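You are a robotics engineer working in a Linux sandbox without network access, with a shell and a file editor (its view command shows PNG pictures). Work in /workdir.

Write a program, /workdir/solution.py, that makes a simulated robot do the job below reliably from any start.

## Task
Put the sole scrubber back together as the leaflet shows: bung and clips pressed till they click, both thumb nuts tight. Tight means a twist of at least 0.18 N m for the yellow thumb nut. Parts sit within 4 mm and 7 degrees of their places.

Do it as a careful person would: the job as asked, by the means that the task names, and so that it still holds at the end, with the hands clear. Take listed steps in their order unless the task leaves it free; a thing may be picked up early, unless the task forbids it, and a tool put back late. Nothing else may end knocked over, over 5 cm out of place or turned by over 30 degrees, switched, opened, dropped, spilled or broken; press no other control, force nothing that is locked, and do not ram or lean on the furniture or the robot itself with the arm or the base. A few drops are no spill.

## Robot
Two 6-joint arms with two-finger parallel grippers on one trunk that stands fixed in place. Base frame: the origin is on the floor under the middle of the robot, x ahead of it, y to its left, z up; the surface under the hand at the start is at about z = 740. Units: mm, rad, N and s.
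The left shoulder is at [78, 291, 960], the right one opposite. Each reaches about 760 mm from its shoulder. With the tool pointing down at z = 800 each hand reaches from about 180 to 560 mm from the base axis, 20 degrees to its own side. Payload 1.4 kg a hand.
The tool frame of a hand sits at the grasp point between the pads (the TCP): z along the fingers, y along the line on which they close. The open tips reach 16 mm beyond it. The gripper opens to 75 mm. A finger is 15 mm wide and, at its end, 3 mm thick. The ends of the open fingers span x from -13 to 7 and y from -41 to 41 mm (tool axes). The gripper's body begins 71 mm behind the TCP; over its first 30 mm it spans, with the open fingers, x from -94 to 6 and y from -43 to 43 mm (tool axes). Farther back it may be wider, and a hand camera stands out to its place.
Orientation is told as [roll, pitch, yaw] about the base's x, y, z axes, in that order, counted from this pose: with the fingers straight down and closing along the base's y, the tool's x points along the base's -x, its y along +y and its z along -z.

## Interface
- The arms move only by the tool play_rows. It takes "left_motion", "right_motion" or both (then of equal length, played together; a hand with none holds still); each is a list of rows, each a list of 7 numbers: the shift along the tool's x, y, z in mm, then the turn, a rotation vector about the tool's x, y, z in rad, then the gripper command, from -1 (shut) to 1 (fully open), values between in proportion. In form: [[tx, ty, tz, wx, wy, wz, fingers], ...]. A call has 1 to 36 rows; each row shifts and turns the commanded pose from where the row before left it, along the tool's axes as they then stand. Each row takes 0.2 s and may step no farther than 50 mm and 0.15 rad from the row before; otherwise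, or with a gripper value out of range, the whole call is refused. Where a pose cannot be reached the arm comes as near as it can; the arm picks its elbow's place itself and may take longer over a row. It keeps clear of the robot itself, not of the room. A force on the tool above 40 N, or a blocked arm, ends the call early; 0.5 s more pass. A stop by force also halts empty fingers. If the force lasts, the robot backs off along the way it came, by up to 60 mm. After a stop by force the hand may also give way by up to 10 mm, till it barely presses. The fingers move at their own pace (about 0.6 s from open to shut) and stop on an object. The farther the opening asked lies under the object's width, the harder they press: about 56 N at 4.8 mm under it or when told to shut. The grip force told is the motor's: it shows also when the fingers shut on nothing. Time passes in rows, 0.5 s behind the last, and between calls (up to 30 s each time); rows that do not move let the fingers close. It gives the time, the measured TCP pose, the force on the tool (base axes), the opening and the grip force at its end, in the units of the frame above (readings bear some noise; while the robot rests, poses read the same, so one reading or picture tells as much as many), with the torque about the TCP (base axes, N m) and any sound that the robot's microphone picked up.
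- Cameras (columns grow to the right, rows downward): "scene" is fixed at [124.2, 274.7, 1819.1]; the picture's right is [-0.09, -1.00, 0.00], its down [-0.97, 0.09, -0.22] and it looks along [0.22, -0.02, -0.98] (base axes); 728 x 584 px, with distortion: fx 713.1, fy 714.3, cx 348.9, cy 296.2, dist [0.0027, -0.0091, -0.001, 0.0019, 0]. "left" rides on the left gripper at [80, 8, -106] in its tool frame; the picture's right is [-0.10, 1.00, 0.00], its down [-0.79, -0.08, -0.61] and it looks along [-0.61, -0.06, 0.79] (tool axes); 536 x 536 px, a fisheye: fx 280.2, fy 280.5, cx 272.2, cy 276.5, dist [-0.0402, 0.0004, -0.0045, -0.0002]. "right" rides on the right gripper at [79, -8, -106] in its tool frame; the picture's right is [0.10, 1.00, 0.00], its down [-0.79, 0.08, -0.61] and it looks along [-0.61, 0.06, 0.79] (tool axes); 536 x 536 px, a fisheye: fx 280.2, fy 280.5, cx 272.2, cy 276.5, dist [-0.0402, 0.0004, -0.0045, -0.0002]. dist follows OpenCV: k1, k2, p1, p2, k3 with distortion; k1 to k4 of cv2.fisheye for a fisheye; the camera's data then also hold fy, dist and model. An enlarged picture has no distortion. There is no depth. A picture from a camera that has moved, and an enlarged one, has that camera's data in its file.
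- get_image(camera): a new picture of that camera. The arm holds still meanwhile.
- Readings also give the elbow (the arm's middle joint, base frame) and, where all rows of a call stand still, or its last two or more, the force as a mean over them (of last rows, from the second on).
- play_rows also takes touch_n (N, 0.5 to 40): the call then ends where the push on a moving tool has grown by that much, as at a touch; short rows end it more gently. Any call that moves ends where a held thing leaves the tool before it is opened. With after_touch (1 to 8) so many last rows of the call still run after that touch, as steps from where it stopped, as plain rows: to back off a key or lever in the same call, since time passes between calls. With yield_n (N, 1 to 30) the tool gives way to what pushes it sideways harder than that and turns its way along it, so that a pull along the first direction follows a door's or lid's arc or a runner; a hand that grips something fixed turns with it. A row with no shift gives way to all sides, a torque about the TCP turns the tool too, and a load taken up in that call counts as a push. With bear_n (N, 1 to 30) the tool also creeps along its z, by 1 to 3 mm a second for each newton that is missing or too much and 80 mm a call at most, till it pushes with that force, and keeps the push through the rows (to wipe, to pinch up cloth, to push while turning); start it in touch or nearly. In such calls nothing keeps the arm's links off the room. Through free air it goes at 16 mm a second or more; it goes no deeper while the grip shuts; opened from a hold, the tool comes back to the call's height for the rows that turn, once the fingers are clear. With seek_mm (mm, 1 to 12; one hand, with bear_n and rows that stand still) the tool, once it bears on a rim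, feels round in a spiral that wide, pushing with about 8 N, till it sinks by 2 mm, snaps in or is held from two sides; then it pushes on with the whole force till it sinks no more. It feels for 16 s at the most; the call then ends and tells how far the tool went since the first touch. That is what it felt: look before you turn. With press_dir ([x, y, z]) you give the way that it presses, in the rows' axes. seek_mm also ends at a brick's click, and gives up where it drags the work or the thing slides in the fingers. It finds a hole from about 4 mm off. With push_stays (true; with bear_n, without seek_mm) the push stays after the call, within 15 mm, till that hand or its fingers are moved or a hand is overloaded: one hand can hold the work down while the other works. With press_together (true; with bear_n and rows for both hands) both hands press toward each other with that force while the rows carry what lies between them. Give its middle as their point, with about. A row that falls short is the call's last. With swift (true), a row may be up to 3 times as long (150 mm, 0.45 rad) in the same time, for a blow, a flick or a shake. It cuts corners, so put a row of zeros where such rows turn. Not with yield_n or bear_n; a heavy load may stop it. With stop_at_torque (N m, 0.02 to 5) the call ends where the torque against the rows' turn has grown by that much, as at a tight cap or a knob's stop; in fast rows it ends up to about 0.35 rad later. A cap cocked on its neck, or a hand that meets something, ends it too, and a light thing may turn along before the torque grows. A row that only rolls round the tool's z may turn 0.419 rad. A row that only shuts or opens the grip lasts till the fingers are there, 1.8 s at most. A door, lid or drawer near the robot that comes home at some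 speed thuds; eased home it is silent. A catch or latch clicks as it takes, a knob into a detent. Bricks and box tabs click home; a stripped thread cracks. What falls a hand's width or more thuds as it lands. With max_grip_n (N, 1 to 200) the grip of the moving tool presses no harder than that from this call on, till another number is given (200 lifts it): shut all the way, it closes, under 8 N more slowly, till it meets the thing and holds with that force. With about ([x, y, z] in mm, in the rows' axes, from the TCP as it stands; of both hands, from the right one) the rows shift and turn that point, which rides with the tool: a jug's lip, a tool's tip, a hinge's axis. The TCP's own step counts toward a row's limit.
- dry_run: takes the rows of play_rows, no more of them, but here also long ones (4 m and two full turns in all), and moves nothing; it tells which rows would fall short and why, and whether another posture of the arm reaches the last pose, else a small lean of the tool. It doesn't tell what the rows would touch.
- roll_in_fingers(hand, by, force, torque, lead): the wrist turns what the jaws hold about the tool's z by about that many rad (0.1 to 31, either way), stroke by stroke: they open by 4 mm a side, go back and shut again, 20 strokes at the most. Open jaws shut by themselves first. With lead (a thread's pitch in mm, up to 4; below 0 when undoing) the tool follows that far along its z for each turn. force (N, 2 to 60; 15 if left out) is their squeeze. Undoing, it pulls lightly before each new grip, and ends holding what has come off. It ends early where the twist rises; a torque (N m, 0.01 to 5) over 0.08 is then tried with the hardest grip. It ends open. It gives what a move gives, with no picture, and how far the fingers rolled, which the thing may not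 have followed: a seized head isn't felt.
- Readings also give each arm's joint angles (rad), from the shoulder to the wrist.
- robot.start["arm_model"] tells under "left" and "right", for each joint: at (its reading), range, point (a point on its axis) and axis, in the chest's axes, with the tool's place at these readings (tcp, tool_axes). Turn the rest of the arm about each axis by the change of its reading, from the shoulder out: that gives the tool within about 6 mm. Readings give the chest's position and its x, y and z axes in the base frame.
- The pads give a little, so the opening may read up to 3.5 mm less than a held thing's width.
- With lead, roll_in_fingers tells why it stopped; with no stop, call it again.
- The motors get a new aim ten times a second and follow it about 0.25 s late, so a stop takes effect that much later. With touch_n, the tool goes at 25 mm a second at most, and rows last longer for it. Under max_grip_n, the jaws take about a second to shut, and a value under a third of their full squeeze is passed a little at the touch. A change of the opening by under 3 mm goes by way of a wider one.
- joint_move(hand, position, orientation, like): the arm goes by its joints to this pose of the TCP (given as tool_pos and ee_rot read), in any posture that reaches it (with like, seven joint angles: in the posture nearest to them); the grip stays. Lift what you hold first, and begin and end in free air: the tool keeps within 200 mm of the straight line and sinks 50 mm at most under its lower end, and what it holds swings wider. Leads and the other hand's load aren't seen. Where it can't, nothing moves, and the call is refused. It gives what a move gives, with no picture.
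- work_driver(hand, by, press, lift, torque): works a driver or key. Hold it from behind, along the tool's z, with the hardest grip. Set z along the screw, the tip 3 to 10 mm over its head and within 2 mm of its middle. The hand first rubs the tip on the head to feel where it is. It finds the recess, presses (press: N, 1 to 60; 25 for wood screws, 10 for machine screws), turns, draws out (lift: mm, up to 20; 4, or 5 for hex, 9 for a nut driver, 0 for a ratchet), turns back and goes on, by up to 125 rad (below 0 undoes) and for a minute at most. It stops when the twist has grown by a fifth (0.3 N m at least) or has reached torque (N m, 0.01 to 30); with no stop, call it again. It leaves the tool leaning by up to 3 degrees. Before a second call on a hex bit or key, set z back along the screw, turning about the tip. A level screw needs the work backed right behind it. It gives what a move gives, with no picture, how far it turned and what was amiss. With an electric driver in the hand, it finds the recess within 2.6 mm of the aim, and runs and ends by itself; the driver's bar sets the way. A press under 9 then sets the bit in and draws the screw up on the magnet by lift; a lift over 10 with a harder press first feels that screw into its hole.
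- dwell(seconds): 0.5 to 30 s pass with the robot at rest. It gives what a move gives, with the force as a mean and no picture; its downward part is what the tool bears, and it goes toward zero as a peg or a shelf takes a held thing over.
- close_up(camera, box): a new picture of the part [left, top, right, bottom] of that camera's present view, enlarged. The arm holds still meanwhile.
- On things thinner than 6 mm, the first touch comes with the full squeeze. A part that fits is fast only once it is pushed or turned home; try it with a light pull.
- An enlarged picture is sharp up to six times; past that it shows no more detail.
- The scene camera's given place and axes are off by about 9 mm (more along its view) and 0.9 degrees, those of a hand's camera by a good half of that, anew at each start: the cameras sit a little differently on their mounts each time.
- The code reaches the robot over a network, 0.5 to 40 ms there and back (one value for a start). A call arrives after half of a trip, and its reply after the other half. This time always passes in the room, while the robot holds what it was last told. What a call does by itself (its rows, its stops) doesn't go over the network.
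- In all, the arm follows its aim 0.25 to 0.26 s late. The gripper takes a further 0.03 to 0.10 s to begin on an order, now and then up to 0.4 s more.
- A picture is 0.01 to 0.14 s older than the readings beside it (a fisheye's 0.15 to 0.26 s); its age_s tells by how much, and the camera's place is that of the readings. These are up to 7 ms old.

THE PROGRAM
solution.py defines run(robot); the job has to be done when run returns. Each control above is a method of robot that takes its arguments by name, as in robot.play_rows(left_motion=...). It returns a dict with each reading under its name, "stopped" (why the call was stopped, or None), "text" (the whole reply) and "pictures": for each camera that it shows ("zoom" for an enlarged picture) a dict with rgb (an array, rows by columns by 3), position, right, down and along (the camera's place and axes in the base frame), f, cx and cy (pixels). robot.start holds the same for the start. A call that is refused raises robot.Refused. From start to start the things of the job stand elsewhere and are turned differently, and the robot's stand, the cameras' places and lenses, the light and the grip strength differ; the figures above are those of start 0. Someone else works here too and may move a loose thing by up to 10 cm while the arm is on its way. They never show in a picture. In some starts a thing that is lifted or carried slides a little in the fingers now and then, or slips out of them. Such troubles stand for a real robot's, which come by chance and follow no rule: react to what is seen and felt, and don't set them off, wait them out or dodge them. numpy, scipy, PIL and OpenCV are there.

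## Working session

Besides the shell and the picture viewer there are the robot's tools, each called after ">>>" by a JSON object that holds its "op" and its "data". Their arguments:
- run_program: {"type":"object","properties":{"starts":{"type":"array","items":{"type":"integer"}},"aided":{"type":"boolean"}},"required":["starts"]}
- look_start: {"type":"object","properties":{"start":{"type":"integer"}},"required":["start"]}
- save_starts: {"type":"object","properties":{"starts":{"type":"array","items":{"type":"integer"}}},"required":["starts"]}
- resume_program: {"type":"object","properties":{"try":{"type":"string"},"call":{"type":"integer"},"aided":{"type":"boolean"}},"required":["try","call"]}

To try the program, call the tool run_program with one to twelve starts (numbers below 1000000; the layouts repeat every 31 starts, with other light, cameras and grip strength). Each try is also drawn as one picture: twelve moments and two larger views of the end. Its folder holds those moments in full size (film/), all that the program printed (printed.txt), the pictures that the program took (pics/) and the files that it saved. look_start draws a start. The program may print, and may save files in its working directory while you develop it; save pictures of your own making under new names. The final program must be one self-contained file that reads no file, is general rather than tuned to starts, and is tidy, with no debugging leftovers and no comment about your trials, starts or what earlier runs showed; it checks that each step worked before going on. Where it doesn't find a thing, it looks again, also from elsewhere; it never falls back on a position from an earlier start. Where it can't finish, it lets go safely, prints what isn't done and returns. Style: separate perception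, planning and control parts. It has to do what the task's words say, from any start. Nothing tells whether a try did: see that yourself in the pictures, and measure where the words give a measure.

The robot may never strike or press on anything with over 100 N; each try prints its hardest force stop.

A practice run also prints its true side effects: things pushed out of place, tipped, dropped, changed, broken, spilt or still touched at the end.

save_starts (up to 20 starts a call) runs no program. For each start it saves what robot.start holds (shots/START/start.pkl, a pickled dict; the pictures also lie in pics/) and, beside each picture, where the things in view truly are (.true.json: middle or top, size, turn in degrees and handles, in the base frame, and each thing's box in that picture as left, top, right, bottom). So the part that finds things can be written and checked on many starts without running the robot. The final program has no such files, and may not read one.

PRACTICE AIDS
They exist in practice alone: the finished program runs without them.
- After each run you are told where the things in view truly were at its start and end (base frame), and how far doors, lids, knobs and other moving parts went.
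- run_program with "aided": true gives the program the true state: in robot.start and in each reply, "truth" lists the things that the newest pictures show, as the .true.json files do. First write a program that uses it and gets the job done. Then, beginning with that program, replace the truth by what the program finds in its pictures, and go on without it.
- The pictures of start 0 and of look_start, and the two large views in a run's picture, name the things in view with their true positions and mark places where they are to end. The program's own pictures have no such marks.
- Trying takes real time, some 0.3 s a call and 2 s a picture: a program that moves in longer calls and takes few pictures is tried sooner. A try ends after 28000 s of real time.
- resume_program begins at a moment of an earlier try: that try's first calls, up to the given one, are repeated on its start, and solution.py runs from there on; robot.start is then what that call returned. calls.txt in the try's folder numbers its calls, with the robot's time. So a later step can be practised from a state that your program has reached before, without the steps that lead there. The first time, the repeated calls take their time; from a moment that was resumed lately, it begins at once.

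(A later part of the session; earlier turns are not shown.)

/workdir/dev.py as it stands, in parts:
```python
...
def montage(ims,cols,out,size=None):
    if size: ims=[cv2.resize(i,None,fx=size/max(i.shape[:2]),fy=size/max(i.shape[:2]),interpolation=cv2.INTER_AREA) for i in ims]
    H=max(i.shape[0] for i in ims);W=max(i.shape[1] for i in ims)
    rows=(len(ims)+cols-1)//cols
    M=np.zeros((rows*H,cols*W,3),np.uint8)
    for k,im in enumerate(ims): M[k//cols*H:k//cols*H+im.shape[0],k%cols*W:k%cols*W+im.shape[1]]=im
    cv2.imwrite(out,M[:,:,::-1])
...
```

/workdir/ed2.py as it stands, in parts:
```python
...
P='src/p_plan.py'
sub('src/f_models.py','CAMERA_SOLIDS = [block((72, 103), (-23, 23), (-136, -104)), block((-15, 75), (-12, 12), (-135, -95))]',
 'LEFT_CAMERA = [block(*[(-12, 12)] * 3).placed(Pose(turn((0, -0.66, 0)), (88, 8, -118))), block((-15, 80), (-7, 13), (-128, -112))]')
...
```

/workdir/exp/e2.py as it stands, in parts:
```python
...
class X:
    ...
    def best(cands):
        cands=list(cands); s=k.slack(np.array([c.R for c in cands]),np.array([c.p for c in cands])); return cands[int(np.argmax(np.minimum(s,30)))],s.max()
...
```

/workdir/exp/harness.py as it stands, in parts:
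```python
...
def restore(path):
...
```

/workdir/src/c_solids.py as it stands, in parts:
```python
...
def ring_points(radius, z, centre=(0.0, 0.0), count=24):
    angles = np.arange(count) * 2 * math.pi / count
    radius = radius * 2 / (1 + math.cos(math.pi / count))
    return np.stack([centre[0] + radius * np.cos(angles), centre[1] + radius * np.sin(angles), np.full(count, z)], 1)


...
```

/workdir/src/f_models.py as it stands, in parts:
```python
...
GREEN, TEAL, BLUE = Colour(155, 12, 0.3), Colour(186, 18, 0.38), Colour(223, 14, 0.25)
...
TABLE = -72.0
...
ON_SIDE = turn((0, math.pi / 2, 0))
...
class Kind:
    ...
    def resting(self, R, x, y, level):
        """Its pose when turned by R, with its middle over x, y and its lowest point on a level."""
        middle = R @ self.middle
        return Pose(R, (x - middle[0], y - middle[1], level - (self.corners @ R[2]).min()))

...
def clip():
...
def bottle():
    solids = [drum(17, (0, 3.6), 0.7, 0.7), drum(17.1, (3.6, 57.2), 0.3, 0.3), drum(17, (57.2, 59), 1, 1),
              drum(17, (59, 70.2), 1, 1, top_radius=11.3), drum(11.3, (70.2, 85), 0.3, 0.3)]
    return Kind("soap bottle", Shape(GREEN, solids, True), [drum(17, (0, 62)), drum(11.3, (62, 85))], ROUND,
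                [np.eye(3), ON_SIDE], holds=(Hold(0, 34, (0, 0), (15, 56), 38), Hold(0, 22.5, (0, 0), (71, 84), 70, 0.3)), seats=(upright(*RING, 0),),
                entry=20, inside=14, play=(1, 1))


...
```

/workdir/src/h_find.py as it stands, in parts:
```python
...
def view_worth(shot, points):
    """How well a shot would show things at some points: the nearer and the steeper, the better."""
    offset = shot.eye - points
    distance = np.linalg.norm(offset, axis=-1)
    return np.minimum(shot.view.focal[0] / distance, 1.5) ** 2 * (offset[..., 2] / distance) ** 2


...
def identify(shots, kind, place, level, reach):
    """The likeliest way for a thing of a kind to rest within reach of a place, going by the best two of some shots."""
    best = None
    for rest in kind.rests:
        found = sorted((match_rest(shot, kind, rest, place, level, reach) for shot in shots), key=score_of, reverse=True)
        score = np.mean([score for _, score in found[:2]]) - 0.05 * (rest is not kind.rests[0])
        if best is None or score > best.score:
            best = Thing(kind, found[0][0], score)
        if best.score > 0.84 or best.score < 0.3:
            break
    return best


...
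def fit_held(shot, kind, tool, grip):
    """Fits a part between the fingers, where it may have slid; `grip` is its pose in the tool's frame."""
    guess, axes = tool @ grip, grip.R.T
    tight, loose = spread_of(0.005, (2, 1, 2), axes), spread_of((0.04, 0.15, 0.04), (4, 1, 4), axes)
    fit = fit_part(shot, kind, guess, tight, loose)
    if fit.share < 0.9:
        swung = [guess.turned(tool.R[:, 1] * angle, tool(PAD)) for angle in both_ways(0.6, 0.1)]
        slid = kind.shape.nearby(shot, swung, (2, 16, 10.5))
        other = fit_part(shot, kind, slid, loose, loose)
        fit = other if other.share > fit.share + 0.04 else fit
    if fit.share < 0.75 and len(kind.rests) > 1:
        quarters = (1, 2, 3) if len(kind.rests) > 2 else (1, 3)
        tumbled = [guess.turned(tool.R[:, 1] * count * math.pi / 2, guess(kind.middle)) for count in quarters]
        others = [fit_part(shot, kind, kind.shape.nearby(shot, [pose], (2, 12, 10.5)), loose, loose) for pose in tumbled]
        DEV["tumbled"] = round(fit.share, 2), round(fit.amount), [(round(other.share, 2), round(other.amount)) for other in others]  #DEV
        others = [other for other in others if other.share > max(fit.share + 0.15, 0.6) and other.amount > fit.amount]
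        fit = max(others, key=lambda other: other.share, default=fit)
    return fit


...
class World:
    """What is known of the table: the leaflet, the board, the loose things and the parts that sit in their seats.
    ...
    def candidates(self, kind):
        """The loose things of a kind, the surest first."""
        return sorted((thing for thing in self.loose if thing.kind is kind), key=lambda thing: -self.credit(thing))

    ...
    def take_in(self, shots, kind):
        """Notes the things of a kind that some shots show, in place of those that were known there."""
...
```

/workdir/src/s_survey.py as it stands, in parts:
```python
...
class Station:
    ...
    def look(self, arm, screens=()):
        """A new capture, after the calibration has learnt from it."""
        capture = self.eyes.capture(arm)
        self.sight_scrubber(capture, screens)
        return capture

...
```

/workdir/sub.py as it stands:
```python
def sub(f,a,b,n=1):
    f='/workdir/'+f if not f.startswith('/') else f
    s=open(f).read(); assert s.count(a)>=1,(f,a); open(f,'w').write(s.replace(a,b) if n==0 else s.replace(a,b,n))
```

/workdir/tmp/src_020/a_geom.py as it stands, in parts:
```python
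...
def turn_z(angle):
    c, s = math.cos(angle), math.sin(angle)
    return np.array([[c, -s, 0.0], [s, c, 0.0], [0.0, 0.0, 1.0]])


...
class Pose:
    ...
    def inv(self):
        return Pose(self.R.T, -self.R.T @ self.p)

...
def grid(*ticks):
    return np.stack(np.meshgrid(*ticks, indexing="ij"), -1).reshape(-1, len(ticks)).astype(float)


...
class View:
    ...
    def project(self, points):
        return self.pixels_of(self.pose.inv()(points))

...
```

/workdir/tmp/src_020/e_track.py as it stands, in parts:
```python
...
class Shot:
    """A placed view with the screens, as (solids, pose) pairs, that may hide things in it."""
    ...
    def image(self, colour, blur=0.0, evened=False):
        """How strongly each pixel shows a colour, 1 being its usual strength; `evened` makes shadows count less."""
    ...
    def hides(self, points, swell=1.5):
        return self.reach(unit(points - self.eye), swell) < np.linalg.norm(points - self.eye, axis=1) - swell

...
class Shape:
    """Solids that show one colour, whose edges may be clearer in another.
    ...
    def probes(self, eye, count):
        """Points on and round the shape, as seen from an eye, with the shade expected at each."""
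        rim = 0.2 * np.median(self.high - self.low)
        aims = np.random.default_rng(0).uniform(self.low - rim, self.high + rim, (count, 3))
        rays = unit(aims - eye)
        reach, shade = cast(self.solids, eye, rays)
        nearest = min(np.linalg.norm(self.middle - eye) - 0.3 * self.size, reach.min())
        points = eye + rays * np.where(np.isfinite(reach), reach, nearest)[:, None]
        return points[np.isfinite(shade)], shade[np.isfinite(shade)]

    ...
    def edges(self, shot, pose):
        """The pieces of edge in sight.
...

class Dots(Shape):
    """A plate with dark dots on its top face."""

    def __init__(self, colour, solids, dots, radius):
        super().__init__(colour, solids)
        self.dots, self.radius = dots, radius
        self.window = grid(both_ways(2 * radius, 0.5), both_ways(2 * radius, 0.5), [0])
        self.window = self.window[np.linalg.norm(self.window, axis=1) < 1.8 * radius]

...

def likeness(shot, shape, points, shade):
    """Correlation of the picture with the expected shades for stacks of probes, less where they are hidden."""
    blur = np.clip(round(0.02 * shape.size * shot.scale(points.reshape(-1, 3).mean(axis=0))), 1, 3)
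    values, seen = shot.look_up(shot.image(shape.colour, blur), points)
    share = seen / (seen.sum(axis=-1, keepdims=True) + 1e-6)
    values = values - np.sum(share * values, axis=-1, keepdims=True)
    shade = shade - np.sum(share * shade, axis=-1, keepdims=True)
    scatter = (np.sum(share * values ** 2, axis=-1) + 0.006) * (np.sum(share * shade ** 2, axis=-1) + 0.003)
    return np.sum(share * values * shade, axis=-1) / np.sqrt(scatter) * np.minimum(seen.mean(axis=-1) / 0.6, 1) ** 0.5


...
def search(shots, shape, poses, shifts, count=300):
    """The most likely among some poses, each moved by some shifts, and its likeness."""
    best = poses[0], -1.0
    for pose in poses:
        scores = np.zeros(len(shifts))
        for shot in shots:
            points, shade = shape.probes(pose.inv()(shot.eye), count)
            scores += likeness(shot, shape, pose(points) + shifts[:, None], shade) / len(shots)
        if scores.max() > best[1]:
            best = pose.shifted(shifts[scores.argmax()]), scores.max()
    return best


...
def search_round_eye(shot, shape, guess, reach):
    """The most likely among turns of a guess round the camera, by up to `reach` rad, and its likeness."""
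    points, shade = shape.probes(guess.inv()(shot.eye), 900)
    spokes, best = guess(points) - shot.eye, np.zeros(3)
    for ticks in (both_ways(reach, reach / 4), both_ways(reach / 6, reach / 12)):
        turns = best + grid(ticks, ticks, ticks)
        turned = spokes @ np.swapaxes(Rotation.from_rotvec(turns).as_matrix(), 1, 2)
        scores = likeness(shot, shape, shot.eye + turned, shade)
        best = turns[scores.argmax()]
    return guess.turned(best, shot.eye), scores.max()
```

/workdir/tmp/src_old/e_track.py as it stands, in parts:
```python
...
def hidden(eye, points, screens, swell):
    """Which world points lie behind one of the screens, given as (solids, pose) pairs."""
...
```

View /workdir/tmp/o.jpg

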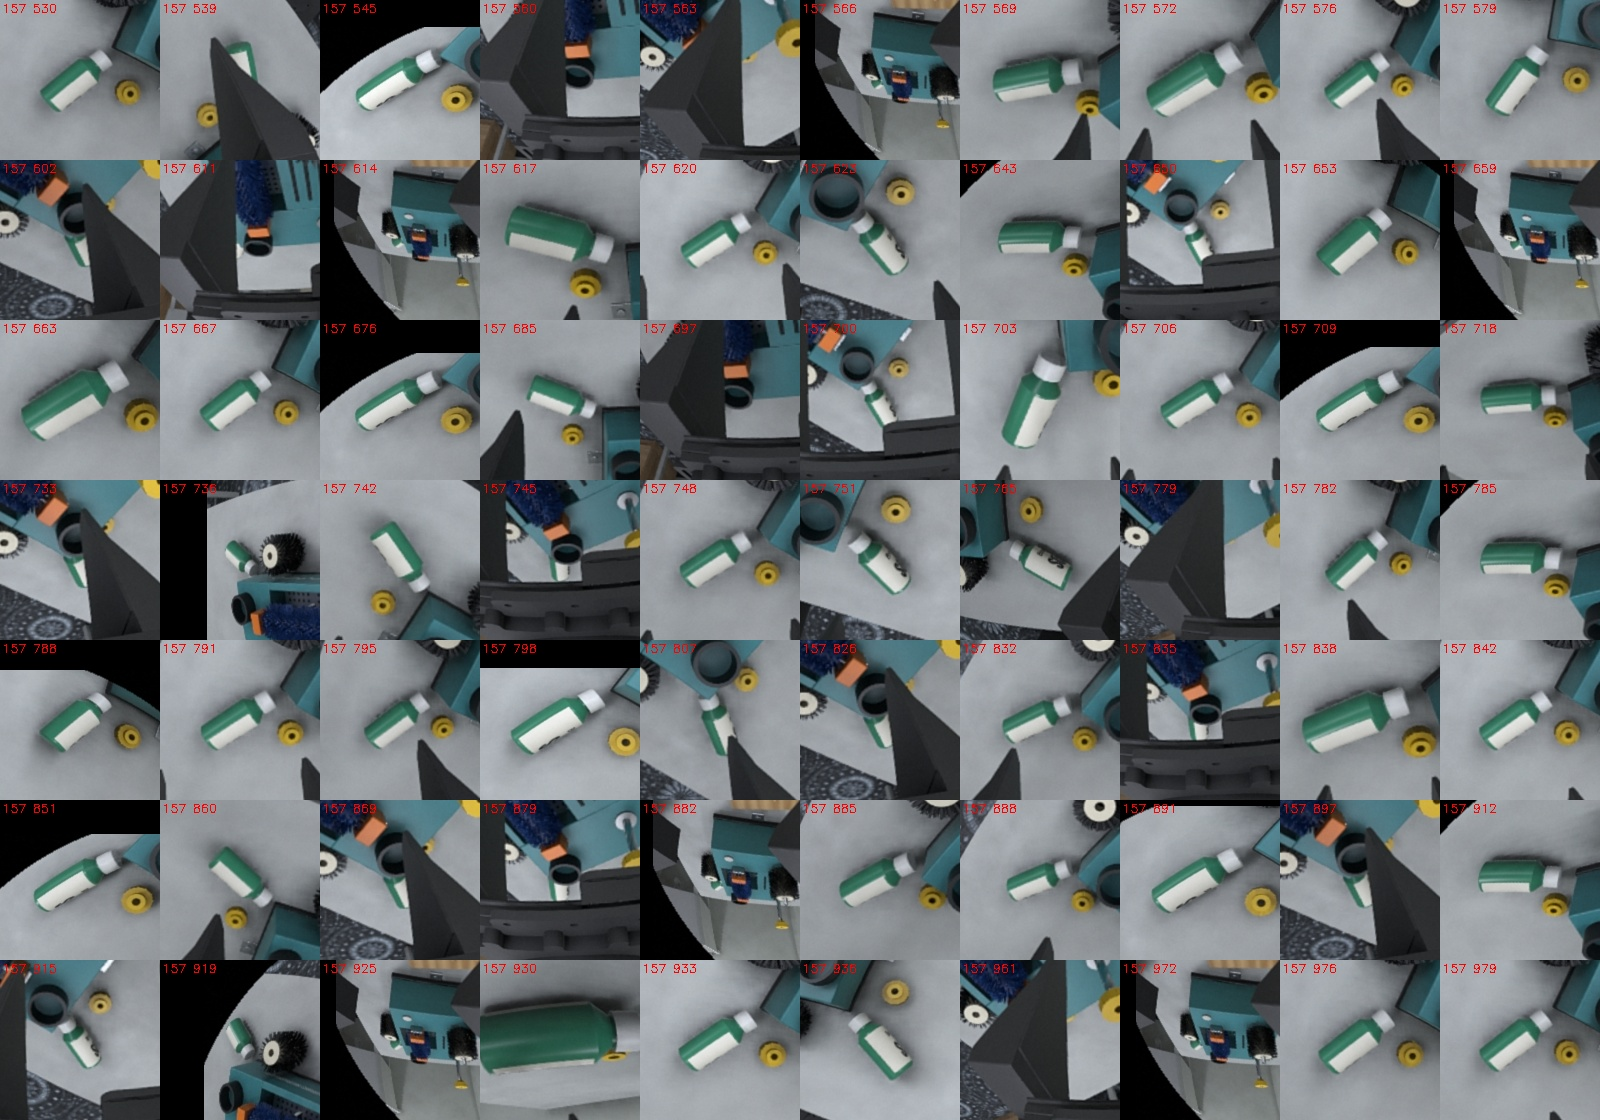

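```bash
cd /workdir; cat t45.py | head -40; cat t51.py; cat > t90.py <<'E'
"""take_in on lying bottles."""
from dev import *
import time
data=restore('tmp/lying.pkl')[0]
part=int(sys.argv[1]); rows=[]
sel=[d for s in (157,173,184,180,183) for d in [d for d in data if d['s']==s][:24]]
for d in sel[part::2]:
    shot=Shot(d['view'],d['white'],d['screens'])
    around=d['mid']+grid(*[(-25,0,25)]*2,[15])
    if shot.hides(around).mean()>0.2 or view_worth(shot,d['mid'])<0.3: continue
    w=World(); w.board=d['board']; w.leaflet=d['leaflet']; w.seated=[(SIEVE,SIEVE.seats[0])]
    t0=time.time(); w.take_in([shot],BOTTLE); c=w.candidates(BOTTLE)
    print(d['s'],d['c'],'%.1fs'%(time.time()-t0),'worth %.1f'%view_worth(shot,d['mid']),*['| s %.2f err %.0f lean %.0f dir %.0f'%(t.score,np.linalg.norm(t.middle-d['mid']),math.degrees(t.pose.lean),math.degrees(math.atan2(t.pose.R[1,2],t.pose.R[0,2]))) for t in c],flush=True)
E
(python3 t90.py 0 > tmp/a0 & python3 t90.py 1 > tmp/a1; wait); sort -k1,1n -k2,2n tmp/a0 tmp/a1
```

```text
# survey detections vs truth
from dev import *
NAMES={'red drain bung':BUNG,'steel sieve':SIEVE,'blue roller brush':ROLLER,'orange axle clip':CLIP,'black side brush':BRUSH,'yellow thumb nut':NUT,'green soap bottle':BOTTLE}
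def job_of(run,name='survey'):
    DEV['robot']=None
    return restore(sorted(glob.glob(f'/workdir/runs/{run}/ck/*_{name}.pkl'))[0])[0]
def survey_runs():
    return {int(r.split('start')[1])%31:os.path.basename(r) for r in sorted(glob.glob('/workdir/runs/01[456]_start*')) if glob.glob(r+'/ck/*_survey.pkl')}
def survey_shots(run):
    """The job after its survey, and that survey's shots."""
    st=job_of(run); r=Replay(run); cal=st.calibration; shots=[]; last=r.start; scene=None
    for hand in HANDS:
        p=r.start['pictures'][hand]; shots.append(cal.shot(Capture(hand,cal.arms[hand].joints_of(read_pose(last,hand)),75,p,white_of(p['rgb']))))
    for c in sorted(r.log):
        n,kw,rep=r.log[c]
        if n=='play_rows': last=rep
        elif n=='get_image':
            p=r.reply(c)['pictures'][kw['camera']]; hand=kw['camera']
            if hand=='scene': scene=p; break
            shots.append(cal.shot(Capture(hand,cal.arms[hand].joints_of(read_pose(last,hand)),75,p,white_of(p['rgb']))))
    shot=st.eyes.overview(scene); fit=fit_scrubber(shot,0.025,0.01)
    if fit.share>0.5: shot.view.pose=fit.pose.inv()@shot.view.pose
    return st,[shot]+shots
if __name__=='__main__':
  for s,run in sorted(survey_runs().items()):
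    if len(sys.argv)>1 and str(s) not in sys.argv[1:]: continue
    st=job_of(run); S=st.calibration.stand(); line=f'{s:2d} base {st.calibration.state[:2].round()} {math.degrees(st.calibration.state[3]):.0f} '
    for k in STEPS:
        T=[S(vec(*t['centre'])) for t in truth(s) if NAMES.get(t['name']) is k]
        for i,c in enumerate(st.world.candidates(k)):
            d=min([np.linalg.norm((c.middle-p)[:2]) for p in T],default=999)
            if d>9 or i>=len(k.seats) or c.score<0.72 or c.pose.lean>0.1: line+=f'| {k.name} #{i} {c.middle.round()} d{d:.0f} s{c.score:.2f} lean{math.degrees(c.pose.lean):.0f} (nT {len(T)})'
        if len(st.world.candidates(k))<len(k.seats): line+=f'| LACKS {k.name}'
    print(line, '' if st.world.board else 'NO BOARD', 'NO LEAFLET' if len(st.world.backdrop[0][0])>1 else '')
# rebuild worlds from the survey shots with the present code; cache them
from t45 import *
import time
def rebuild(s):
    st,shots=survey_shots(survey_runs()[s]); st.world=World(); st.world.take_stock(shots); return st,shots
def report(s,st):
    S=st.calibration.stand(); line=f'{s:2d} '
    for k in STEPS:
        T=[S(vec(*t['centre'])) for t in truth(s) if NAMES.get(t['name']) is k]; C=st.world.candidates(k)
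        for i,c in enumerate(C):
            d=min([np.linalg.norm((c.middle-p)[:2]) for p in T],default=999)
            if d>25 or i>=len(k.seats) or c.score<0.74 or c.pose.lean>0.1: line+=f'| {k.name} #{i} {c.middle.round()} d{d:.0f} s{c.score:.2f} lean{math.degrees(c.pose.lean):.0f}'
        for p in T:
            if all(np.linalg.norm((c.middle-p)[:2])>25 for c in C): line+=f'| MISSED {k.name} {p.round()}'
    print(line, '' if st.world.board else 'NO BOARD',flush=True)
if __name__=='__main__':
    os.makedirs('tmp/w',exist_ok=True)
    for s in map(int,sys.argv[1:]):
        if s not in survey_runs(): continue
        st,shots=rebuild(s); report(s,st)
        os.chdir('tmp/w'); DEV['robot'].calls=s; checkpoint('world',st.calibration,st.world,quiet=True); os.chdir('/workdir')
157 530 0.7s worth 0.7
157 545 0.7s worth 0.8
157 569 0.5s worth 0.6 | s 0.72 err 45 lean 0 dir 0
157 572 0.5s worth 0.9 | s 0.72 err 41 lean 0 dir 0
157 579 0.6s worth 0.8
157 617 0.7s worth 0.9 | s 0.68 err 38 lean 0 dir 0
157 620 0.7s worth 0.6 | s 0.65 err 31 lean 0 dir 0
157 623 0.5s worth 0.5 | s 0.63 err 40 lean 90 dir -10
157 643 0.5s worth 0.5 | s 0.71 err 47 lean 0 dir 0
157 653 0.7s worth 0.7 | s 0.62 err 41 lean 0 dir 0
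157 663 0.5s worth 1.2 | s 0.69 err 34 lean 0 dir 0
157 667 0.7s worth 0.7
157 676 0.9s worth 0.8
157 685 0.4s worth 0.5 | s 0.67 err 46 lean 0 dir 0
173 546 0.9s worth 0.5 | s 0.67 err 26 lean 90 dir -90
173 549 0.8s worth 0.7 | s 0.66 err 5 lean 90 dir 90
173 560 0.5s worth 0.7 | s 0.68 err 8 lean 90 dir 95
173 569 0.9s worth 0.6
173 591 0.5s worth 1.6 | s 0.68 err 26 lean 90 dir -90
173 594 0.8s worth 0.9 | s 0.64 err 7 lean 90 dir 90 | s 0.63 err 64 lean 90 dir 90
173 597 0.5s worth 0.3 | s 0.73 err 28 lean 90 dir -90
173 603 0.9s worth 0.5 | s 0.72 err 26 lean 90 dir -90
173 606 0.8s worth 0.8 | s 0.64 err 8 lean 90 dir 90 | s 0.62 err 64 lean 90 dir 85
173 612 0.9s worth 0.6 | s 0.66 err 7 lean 90 dir 90
173 615 0.5s worth 0.7 | s 0.68 err 8 lean 90 dir 90
173 630 0.9s worth 0.3 | s 0.69 err 30 lean 90 dir -90
173 649 0.9s worth 0.8 | s 0.63 err 9 lean 90 dir 90
180 615 0.8s worth 0.5 | s 0.69 err 25 lean 90 dir -70
180 618 0.6s worth 0.7
180 667 0.6s worth 0.6 | s 0.67 err 27 lean 90 dir -70
180 673 0.3s worth 1.5 | s 0.71 err 28 lean 90 dir -70
180 676 0.8s worth 1.0 | s 0.64 err 5 lean 90 dir 105
180 679 0.5s worth 0.4 | s 0.73 err 28 lean 90 dir -75
180 685 0.6s worth 0.9 | s 0.70 err 5 lean 90 dir 105
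180 691 0.3s worth 0.9 | s 0.62 err 7 lean 90 dir 115
180 707 0.8s worth 0.5 | s 0.69 err 27 lean 90 dir -75
180 713 0.7s worth 0.7 | s 0.65 err 7 lean 90 dir 100
180 723 0.8s worth 0.9 | s 0.63 err 5 lean 90 dir 105
180 726 0.7s worth 0.5 | s 0.69 err 27 lean 90 dir -70
180 729 0.6s worth 0.6 | s 0.69 err 5 lean 90 dir 110
180 738 0.6s worth 0.6
183 509 0.8s worth 0.6 | s 0.64 err 49 lean 0 dir 0
183 512 0.3s worth 0.7 | s 0.71 err 39 lean 0 dir 0
183 515 0.5s worth 1.0 | s 0.71 err 55 lean 0 dir 0
183 519 0.6s worth 0.7
183 522 0.4s worth 0.4 | s 0.68 err 57 lean 0 dir 0
183 539 0.3s worth 1.2 | s 0.67 err 50 lean 0 dir 0
183 542 0.8s worth 1.1
183 545 0.3s worth 0.5 | s 0.67 err 49 lean 0 dir 0
183 559 0.3s worth 0.6 | s 0.63 err 20 lean 90 dir 65
183 579 0.6s worth 0.6
183 582 0.4s worth 0.5 | s 0.71 err 7 lean 90 dir 125
183 587 0.4s worth 1.6 | s 0.69 err 45 lean 0 dir 0
183 590 0.8s worth 1.2
183 593 0.4s worth 0.5 | s 0.65 err 51 lean 0 dir 0
183 607 0.6s worth 0.6 | s 0.62 err 20 lean 90 dir 65
184 926 0.5s worth 0.5 | s 0.66 err 55 lean 0 dir 0
184 929 0.7s worth 0.7
184 936 0.7s worth 0.7
184 971 0.5s worth 1.1 | s 0.70 err 49 lean 0 dir 0
184 974 0.5s worth 0.5 | s 0.67 err 46 lean 0 dir 0
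184 977 0.5s worth 0.6 | s 0.66 err 53 lean 0 dir 0
184 985 0.5s worth 0.8
184 1022 0.7s worth 0.6
184 1025 0.5s worth 0.7 | s 0.63 err 58 lean 0 dir 0
184 1028 0.4s worth 0.5 | s 0.64 err 48 lean 0 dir 0
184 1031 0.4s worth 0.5 | s 0.68 err 56 lean 0 dir 0
184 1037 0.5s worth 0.8 | s 0.64 err 28 lean 0 dir 0
184 1056 0.7s worth 0.7
```

```bash
cd /workdir; PYTHONPATH=. python3 - <<'E'
from sub import sub
sub('src/e_track.py','''class Dots(Shape):''','''class Labelled(Shape):
    """A round glossy shape with a pale label between two heights, on half of its girth and facing any way."""

    def __init__(self, colour, solids, heights):
        super().__init__(colour, solids, True)
        self.heights = heights

    def probes(self, eye, count):
        points, (shade,) = super().probes(eye, count)
        in_band = (shade > 0) & (points[:, 2] > self.heights[0]) & (points[:, 2] < self.heights[1])
        bare = ring_points(1, 0, count=12) @ points.T > LBL
        return points, np.where(in_band, bare, shade * (shade > 0.5))


class Dots(Shape):''')
sub('src/e_track.py','''with the shade expected at each."""''','''with the shades expected there in each way that it may look."""''')
sub('src/e_track.py',"return points[np.isfinite(shade)], shade[np.isfinite(shade)]","return points[np.isfinite(shade)], shade[None, np.isfinite(shade)]")
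sub('src/e_track.py','''def likeness(shot, shape, points, shade):
    """Correlation of the picture with the expected shades for stacks of probes, less where they are hidden."""''','''def likeness(shot, shape, points, shades):
    """Correlation of the picture with the best of the expected shades for stacks of probes, less where they are hidden."""''')
sub('src/e_track.py','''    shade = shade - np.sum(share * shade, axis=-1, keepdims=True)
    scatter = (np.sum(share * values ** 2, axis=-1) + 0.006) * (np.sum(share * shade ** 2, axis=-1) + 0.003)
    return np.sum(share * values * shade, axis=-1) / np.sqrt(scatter) * np.minimum(seen.mean(axis=-1) / 0.6, 1) ** 0.5
''','''    scatter = np.sum(share * values ** 2, axis=-1, keepdims=True) + 0.006
    scatter = scatter * (share @ shades.T ** 2 - (share @ shades.T) ** 2 + 0.003)
    return np.max(share * values @ shades.T / np.sqrt(scatter), axis=-1) * np.minimum(seen.mean(axis=-1) / 0.6, 1) ** 0.5
''')
sub('src/e_track.py','''            points, shade = shape.probes(pose.inv()(shot.eye), count)
            scores += likeness(shot, shape, pose(points) + shifts[:, None], shade) / len(shots)''','''            points, shades = shape.probes(pose.inv()(shot.eye), count)
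            scores += likeness(shot, shape, pose(points) + shifts[:, None], shades) / len(shots)''')
sub('src/e_track.py','''    points, shade = shape.probes(guess.inv()(shot.eye), 900)''','''    points, shades = shape.probes(guess.inv()(shot.eye), 900)''')
sub('src/e_track.py','''shot.eye + turned, shade)''','''shot.eye + turned, shades)''')
sub('src/f_models.py','Shape(GREEN, solids, True)','Labelled(GREEN, solids, (3.6, 57.2))')
sub('src/h_find.py','if best.score > 0.84 or best.score < 0.3:','if best.score > 0.84 or best.score < 0.3 and kind is not BOTTLE:')
sub('src/h_find.py','quarters = (1, 2, 3) if len(kind.rests) > 2 else (1, 3)','quarters = (1, 3) if kind is BRUSH else (1, 2, 3)')
sub('t90.py','part=int','LBL=float(sys.argv[2]); part=int')
E
r(){ (python3 t90.py 0 $1 > tmp/a0 & python3 t90.py 1 $1 > tmp/a1; wait); sort -k1,1n -k2,2n tmp/a0 tmp/a1; }; r 0 > tmp/b0; cat tmp/b0; for l in -5 5; do r $l > tmp/b$l; done; for l in -5 0 5; do awk '{s+=$8;n++}END{print s/n}' tmp/b$l; done
```

```text
Traceback (most recent call last):
  File "/workdir/t90.py", line 12, in <module>
    t0=time.time(); w.take_in([shot],BOTTLE); c=w.candidates(BOTTLE)
                    ~~~~~~~~~^^^^^^^^^^^^^^^
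  File "/workdir/src/h_find.py", line 275, in take_in
    seen.append(identify(clearest, kind, place, self.level_at(place), 0.3 * kind.shape.size + 5))
                ~~~~~~~~^^^^^^^^^^^^^^^^^^^^^^^^^^^^^^^^^^^^^^^^^^^^^^^^^^^^^^^^^^^^^^^^^^^^^^^^
  File "/workdir/src/h_find.py", line 124, in identify
    found = sorted((match_rest(shot, kind, rest, place, level, reach) for shot in shots), key=score_of, reverse=True)
  File "/workdir/src/h_find.py", line 124, in <genexpr>
    found = sorted((match_rest(shot, kind, rest, place, level, reach) for shot in shots), key=score_of, reverse=True)
                    ~~~~~~~~~~^^^^^^^^^^^^^^^^^^^^^^^^^^^^^^^^^^^^^^^
  File "/workdir/src/h_find.py", line 115, in match_rest
    pose, _ = search([shot], kind.shape, poses, level_shifts(reach, step), 200)
              ~~~~~~^^^^^^^^^^^^^^^^^^^^^^^^^^^^^^^^^^^^^^^^^^^^^^^^^^^^^^^^^^^
  File "/workdir/src/e_track.py", line 353, in search
    points, shades = shape.probes(pose.inv()(shot.eye), count)
                     ~~~~~~~~~~~~^^^^^^^^^^^^^^^^^^^^^^^^^^^^^
  File "/workdir/src/e_track.py", line 217, in probes
    bare = ring_points(1, 0, count=12) @ points.T > LBL
                                                    ^^^
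NameError: name 'LBL' is not defined
Traceback (most recent call last):
  File "/workdir/t90.py", line 12, in <module>
    t0=time.time(); w.take_in([shot],BOTTLE); c=w.candidates(BOTTLE)
                    ~~~~~~~~~^^^^^^^^^^^^^^^
  File "/workdir/src/h_find.py", line 275, in take_in
    seen.append(identify(clearest, kind, place, self.level_at(place), 0.3 * kind.shape.size + 5))
                ~~~~~~~~^^^^^^^^^^^^^^^^^^^^^^^^^^^^^^^^^^^^^^^^^^^^^^^^^^^^^^^^^^^^^^^^^^^^^^^^
  File "/workdir/src/h_find.py", line 124, in identify
    found = sorted((match_rest(shot, kind, rest, place, level, reach) for shot in shots), key=score_of, reverse=True)
  File "/workdir/src/h_find.py", line 124, in <genexpr>
    found = sorted((match_rest(shot, kind, rest, place, level, reach) for shot in shots), key=score_of, reverse=True)
                    ~~~~~~~~~~^^^^^^^^^^^^^^^^^^^^^^^^^^^^^^^^^^^^^^^
  File "/workdir/src/h_find.py", line 115, in match_rest
    pose, _ = search([shot], kind.shape, poses, level_shifts(reach, step), 200)
              ~~~~~~^^^^^^^^^^^^^^^^^^^^^^^^^^^^^^^^^^^^^^^^^^^^^^^^^^^^^^^^^^^
  File "/workdir/src/e_track.py", line 353, in search
    points, shades = shape.probes(pose.inv()(shot.eye), count)
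                     ~~~~~~~~~~~~^^^^^^^^^^^^^^^^^^^^^^^^^^^^^
  File "/workdir/src/e_track.py", line 217, in probes
    bare = ring_points(1, 0, count=12) @ points.T > LBL
                                                    ^^^
NameError: name 'LBL' is not defined
Traceback (most recent call last):
  File "/workdir/t90.py", line 12, in <module>
    t0=time.time(); w.take_in([shot],BOTTLE); c=w.candidates(BOTTLE)
                    ~~~~~~~~~^^^^^^^^^^^^^^^
  File "/workdir/src/h_find.py", line 275, in take_in
    seen.append(identify(clearest, kind, place, self.level_at(place), 0.3 * kind.shape.size + 5))
                ~~~~~~~~^^^^^^^^^^^^^^^^^^^^^^^^^^^^^^^^^^^^^^^^^^^^^^^^^^^^^^^^^^^^^^^^^^^^^^^^
  File "/workdir/src/h_find.py", line 124, in identify
    found = sorted((match_rest(shot, kind, rest, place, level, reach) for shot in shots), key=score_of, reverse=True)
  File "/workdir/src/h_find.py", line 124, in <genexpr>
    found = sorted((match_rest(shot, kind, rest, place, level, reach) for shot in shots), key=score_of, reverse=True)
                    ~~~~~~~~~~^^^^^^^^^^^^^^^^^^^^^^^^^^^^^^^^^^^^^^^
  File "/workdir/src/h_find.py", line 115, in match_rest
    pose, _ = search([shot], kind.shape, poses, level_shifts(reach, step), 200)
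              ~~~~~~^^^^^^^^^^^^^^^^^^^^^^^^^^^^^^^^^^^^^^^^^^^^^^^^^^^^^^^^^^^
  File "/workdir/src/e_track.py", line 353, in search
    points, shades = shape.probes(pose.inv()(shot.eye), count)
                     ~~~~~~~~~~~~^^^^^^^^^^^^^^^^^^^^^^^^^^^^^
  File "/workdir/src/e_track.py", line 217, in probes
    bare = ring_points(1, 0, count=12) @ points.T > LBL
                                                    ^^^
NameError: name 'LBL' is not defined
Traceback (most recent call last):
  File "/workdir/t90.py", line 12, in <module>
    t0=time.time(); w.take_in([shot],BOTTLE); c=w.candidates(BOTTLE)
                    ~~~~~~~~~^^^^^^^^^^^^^^^
  File "/workdir/src/h_find.py", line 275, in take_in
    seen.append(identify(clearest, kind, place, self.level_at(place), 0.3 * kind.shape.size + 5))
                ~~~~~~~~^^^^^^^^^^^^^^^^^^^^^^^^^^^^^^^^^^^^^^^^^^^^^^^^^^^^^^^^^^^^^^^^^^^^^^^^
  File "/workdir/src/h_find.py", line 124, in identify
    found = sorted((match_rest(shot, kind, rest, place, level, reach) for shot in shots), key=score_of, reverse=True)
  File "/workdir/src/h_find.py", line 124, in <genexpr>
    found = sorted((match_rest(shot, kind, rest, place, level, reach) for shot in shots), key=score_of, reverse=True)
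                    ~~~~~~~~~~^^^^^^^^^^^^^^^^^^^^^^^^^^^^^^^^^^^^^^^
  File "/workdir/src/h_find.py", line 115, in match_rest
    pose, _ = search([shot], kind.shape, poses, level_shifts(reach, step), 200)
              ~~~~~~^^^^^^^^^^^^^^^^^^^^^^^^^^^^^^^^^^^^^^^^^^^^^^^^^^^^^^^^^^^
  File "/workdir/src/e_track.py", line 353, in search
    points, shades = shape.probes(pose.inv()(shot.eye), count)
                     ~~~~~~~~~~~~^^^^^^^^^^^^^^^^^^^^^^^^^^^^^
  File "/workdir/src/e_track.py", line 217, in probes
    bare = ring_points(1, 0, count=12) @ points.T > LBL
                                                    ^^^
NameError: name 'LBL' is not defined
Traceback (most recent call last):
  File "/workdir/t90.py", line 12, in <module>
    t0=time.time(); w.take_in([shot],BOTTLE); c=w.candidates(BOTTLE)
                    ~~~~~~~~~^^^^^^^^^^^^^^^
  File "/workdir/src/h_find.py", line 275, in take_in
    seen.append(identify(clearest, kind, place, self.level_at(place), 0.3 * kind.shape.size + 5))
                ~~~~~~~~^^^^^^^^^^^^^^^^^^^^^^^^^^^^^^^^^^^^^^^^^^^^^^^^^^^^^^^^^^^^^^^^^^^^^^^^
  File "/workdir/src/h_find.py", line 124, in identify
    found = sorted((match_rest(shot, kind, rest, place, level, reach) for shot in shots), key=score_of, reverse=True)
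  File "/workdir/src/h_find.py", line 124, in <genexpr>
    found = sorted((match_rest(shot, kind, rest, place, level, reach) for shot in shots), key=score_of, reverse=True)
                    ~~~~~~~~~~^^^^^^^^^^^^^^^^^^^^^^^^^^^^^^^^^^^^^^^
  File "/workdir/src/h_find.py", line 115, in match_rest
    pose, _ = search([shot], kind.shape, poses, level_shifts(reach, step), 200)
              ~~~~~~^^^^^^^^^^^^^^^^^^^^^^^^^^^^^^^^^^^^^^^^^^^^^^^^^^^^^^^^^^^
  File "/workdir/src/e_track.py", line 353, in search
    points, shades = shape.probes(pose.inv()(shot.eye), count)
                     ~~~~~~~~~~~~^^^^^^^^^^^^^^^^^^^^^^^^^^^^^
  File "/workdir/src/e_track.py", line 217, in probes
    bare = ring_points(1, 0, count=12) @ points.T > LBL
                                                    ^^^
NameError: name 'LBL' is not defined
Traceback (most recent call last):
  File "/workdir/t90.py", line 12, in <module>
    t0=time.time(); w.take_in([shot],BOTTLE); c=w.candidates(BOTTLE)
                    ~~~~~~~~~^^^^^^^^^^^^^^^
  File "/workdir/src/h_find.py", line 275, in take_in
    seen.append(identify(clearest, kind, place, self.level_at(place), 0.3 * kind.shape.size + 5))
                ~~~~~~~~^^^^^^^^^^^^^^^^^^^^^^^^^^^^^^^^^^^^^^^^^^^^^^^^^^^^^^^^^^^^^^^^^^^^^^^^
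  File "/workdir/src/h_find.py", line 124, in identify
    found = sorted((match_rest(shot, kind, rest, place, level, reach) for shot in shots), key=score_of, reverse=True)
  File "/workdir/src/h_find.py", line 124, in <genexpr>
    found = sorted((match_rest(shot, kind, rest, place, level, reach) for shot in shots), key=score_of, reverse=True)
                    ~~~~~~~~~~^^^^^^^^^^^^^^^^^^^^^^^^^^^^^^^^^^^^^^^
  File "/workdir/src/h_find.py", line 115, in match_rest
    pose, _ = search([shot], kind.shape, poses, level_shifts(reach, step), 200)
              ~~~~~~^^^^^^^^^^^^^^^^^^^^^^^^^^^^^^^^^^^^^^^^^^^^^^^^^^^^^^^^^^^
  File "/workdir/src/e_track.py", line 353, in search
    points, shades = shape.probes(pose.inv()(shot.eye), count)
                     ~~~~~~~~~~~~^^^^^^^^^^^^^^^^^^^^^^^^^^^^^
  File "/workdir/src/e_track.py", line 217, in probes
    bare = ring_points(1, 0, count=12) @ points.T > LBL
                                                    ^^^
NameError: name 'LBL' is not defined
awk: cmd. line:1: fatal: division by zero attempted
awk: cmd. line:1: fatal: division by zero attempted
awk: cmd. line:1: fatal: division by zero attempted
```

```bash
cd /workdir; sed -i 's/LBL=float(sys.argv\[2\]); /import dev; dev.LBL=float(sys.argv[2]); /' t90.py
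r(){ (python3 t90.py 0 $1 > tmp/a0 2>&1 & python3 t90.py 1 $1 > tmp/a1 2>&1; wait); sort -k1,1n -k2,2n tmp/a0 tmp/a1; }; r 0 > tmp/b0; cut -d' ' -f1,2,5- tmp/b0; for l in -5 5; do r $l > tmp/b$l; done; for l in -5 0 5; do awk '{s+=$8;n++}END{print s/n}' tmp/b$l; done
```

```text
157 530 0.7 | s 0.78 err 3 lean 90 dir 155
157 545 0.8 | s 0.86 err 10 lean 90 dir 150
157 569 0.6 | s 0.86 err 4 lean 90 dir 155
157 572 0.9 | s 0.86 err 4 lean 90 dir 155
157 579 0.8 | s 0.78 err 3 lean 90 dir 155
157 617 0.9 | s 0.83 err 3 lean 90 dir 155
157 620 0.6 | s 0.78 err 6 lean 90 dir 155
157 623 0.5 | s 0.75 err 7 lean 90 dir 155
157 643 0.5 | s 0.88 err 4 lean 90 dir 155
157 653 0.7 | s 0.69 err 25 lean 90 dir -110
157 663 1.2 | s 0.80 err 4 lean 90 dir 155
157 667 0.7 | s 0.80 err 3 lean 90 dir 155
157 676 0.8 | s 0.86 err 8 lean 90 dir 150
157 685 0.5 | s 0.82 err 2 lean 90 dir 155
173 546 0.5 | s 0.76 err 26 lean 90 dir -85
173 549 0.7 | s 0.76 err 5 lean 90 dir 90
173 560 0.7 | s 0.78 err 6 lean 90 dir 95
173 569 0.6 | s 0.69 err 3 lean 90 dir 85
173 591 1.6 | s 0.76 err 26 lean 90 dir -90
173 594 0.9 | s 0.73 err 7 lean 90 dir 90 | s 0.72 err 64 lean 90 dir 90
173 597 0.3 | s 0.81 err 28 lean 90 dir -90
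173 603 0.5 | s 0.81 err 26 lean 90 dir -90
173 606 0.8 | s 0.72 err 64 lean 90 dir 85 | s 0.71 err 8 lean 90 dir 90
173 612 0.6 | s 0.74 err 7 lean 90 dir 90
173 615 0.7 | s 0.78 err 8 lean 90 dir 95
173 630 0.3 | s 0.74 err 7 lean 90 dir 90
173 649 0.8 | s 0.73 err 7 lean 90 dir 90 | s 0.68 err 66 lean 90 dir 85
180 615 0.5 | s 0.78 err 25 lean 90 dir -70
180 618 0.7 | s 0.70 err 38 lean 90 dir -65
180 667 0.6 | s 0.76 err 27 lean 90 dir -70
180 673 1.5 | s 0.80 err 28 lean 90 dir -70
180 676 1.0 | s 0.72 err 5 lean 90 dir 105
180 679 0.4 | s 0.80 err 28 lean 90 dir -75
180 685 0.9 | s 0.78 err 5 lean 90 dir 105
180 691 0.9 | s 0.66 err 33 lean 90 dir -55
180 707 0.5 | s 0.77 err 27 lean 90 dir -70
180 713 0.7 | s 0.76 err 5 lean 90 dir 110
180 723 0.9 | s 0.72 err 5 lean 90 dir 110
180 726 0.5 | s 0.78 err 27 lean 90 dir -70
180 729 0.6 | s 0.78 err 5 lean 90 dir 110
180 738 0.6 | s 0.64 err 34 lean 90 dir -55
183 509 0.6 | s 0.78 err 18 lean 90 dir -50
183 512 0.7 | s 0.82 err 6 lean 90 dir 125
183 515 1.0 | s 0.79 err 19 lean 90 dir -55
183 519 0.7 | s 0.76 err 18 lean 90 dir -55 | s 0.63 err 40 lean 90 dir -80
183 522 0.4 | s 0.80 err 19 lean 90 dir -50
183 539 1.2 | s 0.82 err 19 lean 90 dir -50
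183 542 1.1 | s 0.77 err 8 lean 90 dir 125
183 545 0.5 | s 0.84 err 20 lean 90 dir -55
183 559 0.6 | s 0.84 err 7 lean 90 dir 125
183 579 0.6 | s 0.71 err 3 lean 90 dir 125
183 582 0.5 | s 0.80 err 9 lean 90 dir 115
183 587 1.6 | s 0.83 err 17 lean 90 dir -55
183 590 1.2 | s 0.81 err 6 lean 90 dir 125
183 593 0.5 | s 0.81 err 18 lean 90 dir -50
183 607 0.6 | s 0.85 err 8 lean 90 dir 125
184 926 0.5 | s 0.82 err 24 lean 90 dir -60
184 929 0.7 | s 0.73 err 1 lean 90 dir 125
184 936 0.7 | s 0.82 err 1 lean 90 dir 120
184 971 1.1 | s 0.83 err 19 lean 90 dir -60
184 974 0.5 | s 0.80 err 2 lean 90 dir 120
184 977 0.6 | s 0.82 err 22 lean 90 dir -60
184 985 0.8 | s 0.80 err 4 lean 90 dir 120
184 1022 0.6 | s 0.66 err 42 lean 90 dir -50
184 1025 0.7 | s 0.84 err 21 lean 90 dir -60
184 1028 0.5 | s 0.79 err 1 lean 90 dir 120
184 1031 0.5 | s 0.78 err 23 lean 90 dir -60
184 1037 0.8 | s 0.81 err 2 lean 90 dir 120
184 1056 0.7 | s 0.79 err 2 lean 90 dir 120
0.749275
0.781594
0.778551
```

```bash
cd /workdir; cat > t91.py <<'E'
from dev import *
import dev; dev.LBL=0
data=restore('tmp/lying.pkl')[0]
D={157:153,173:90,180:108,183:127,184:120}
ims=[]
for s,c in ((173,591),(173,549),(180,673),(180,676),(183,587),(183,539),(184,971),(184,985),(157,663),(157,617)):
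    d=[d for d in data if (d['s'],d['c'])==(s,c)][0]; shot=Shot(d['view'],d['white'],d['screens'])
    pose=BOTTLE.resting(turn_z(math.radians(D[s]))@ON_SIDE,*d['mid'][:2],TABLE)
    x,y=d['view'].project(d['mid']).astype(int); k=2.6
    crop=lambda im: cv2.resize(cv2.copyMakeBorder(im,60,60,60,60,0)[y:y+120,x:x+120],None,fx=k,fy=k,interpolation=cv2.INTER_CUBIC)
    a=crop(d['view'].rgb); g=crop(np.clip(shot.image(GREEN)*200,0,255).astype(np.uint8)); g=np.dstack([g]*3)
    for p in shot.view.project(pose(BOTTLE.shape.edges(shot,pose)[0])): cv2.circle(g,tuple(np.round((p-(x-60,y-60)+0.5)*k).astype(int)),1,(255,0,0),-1)
    ims.append(np.vstack([a,g]))
montage(ims,5,'tmp/o.jpg')
E
python3 t91.py
```

```text
(no output)
```

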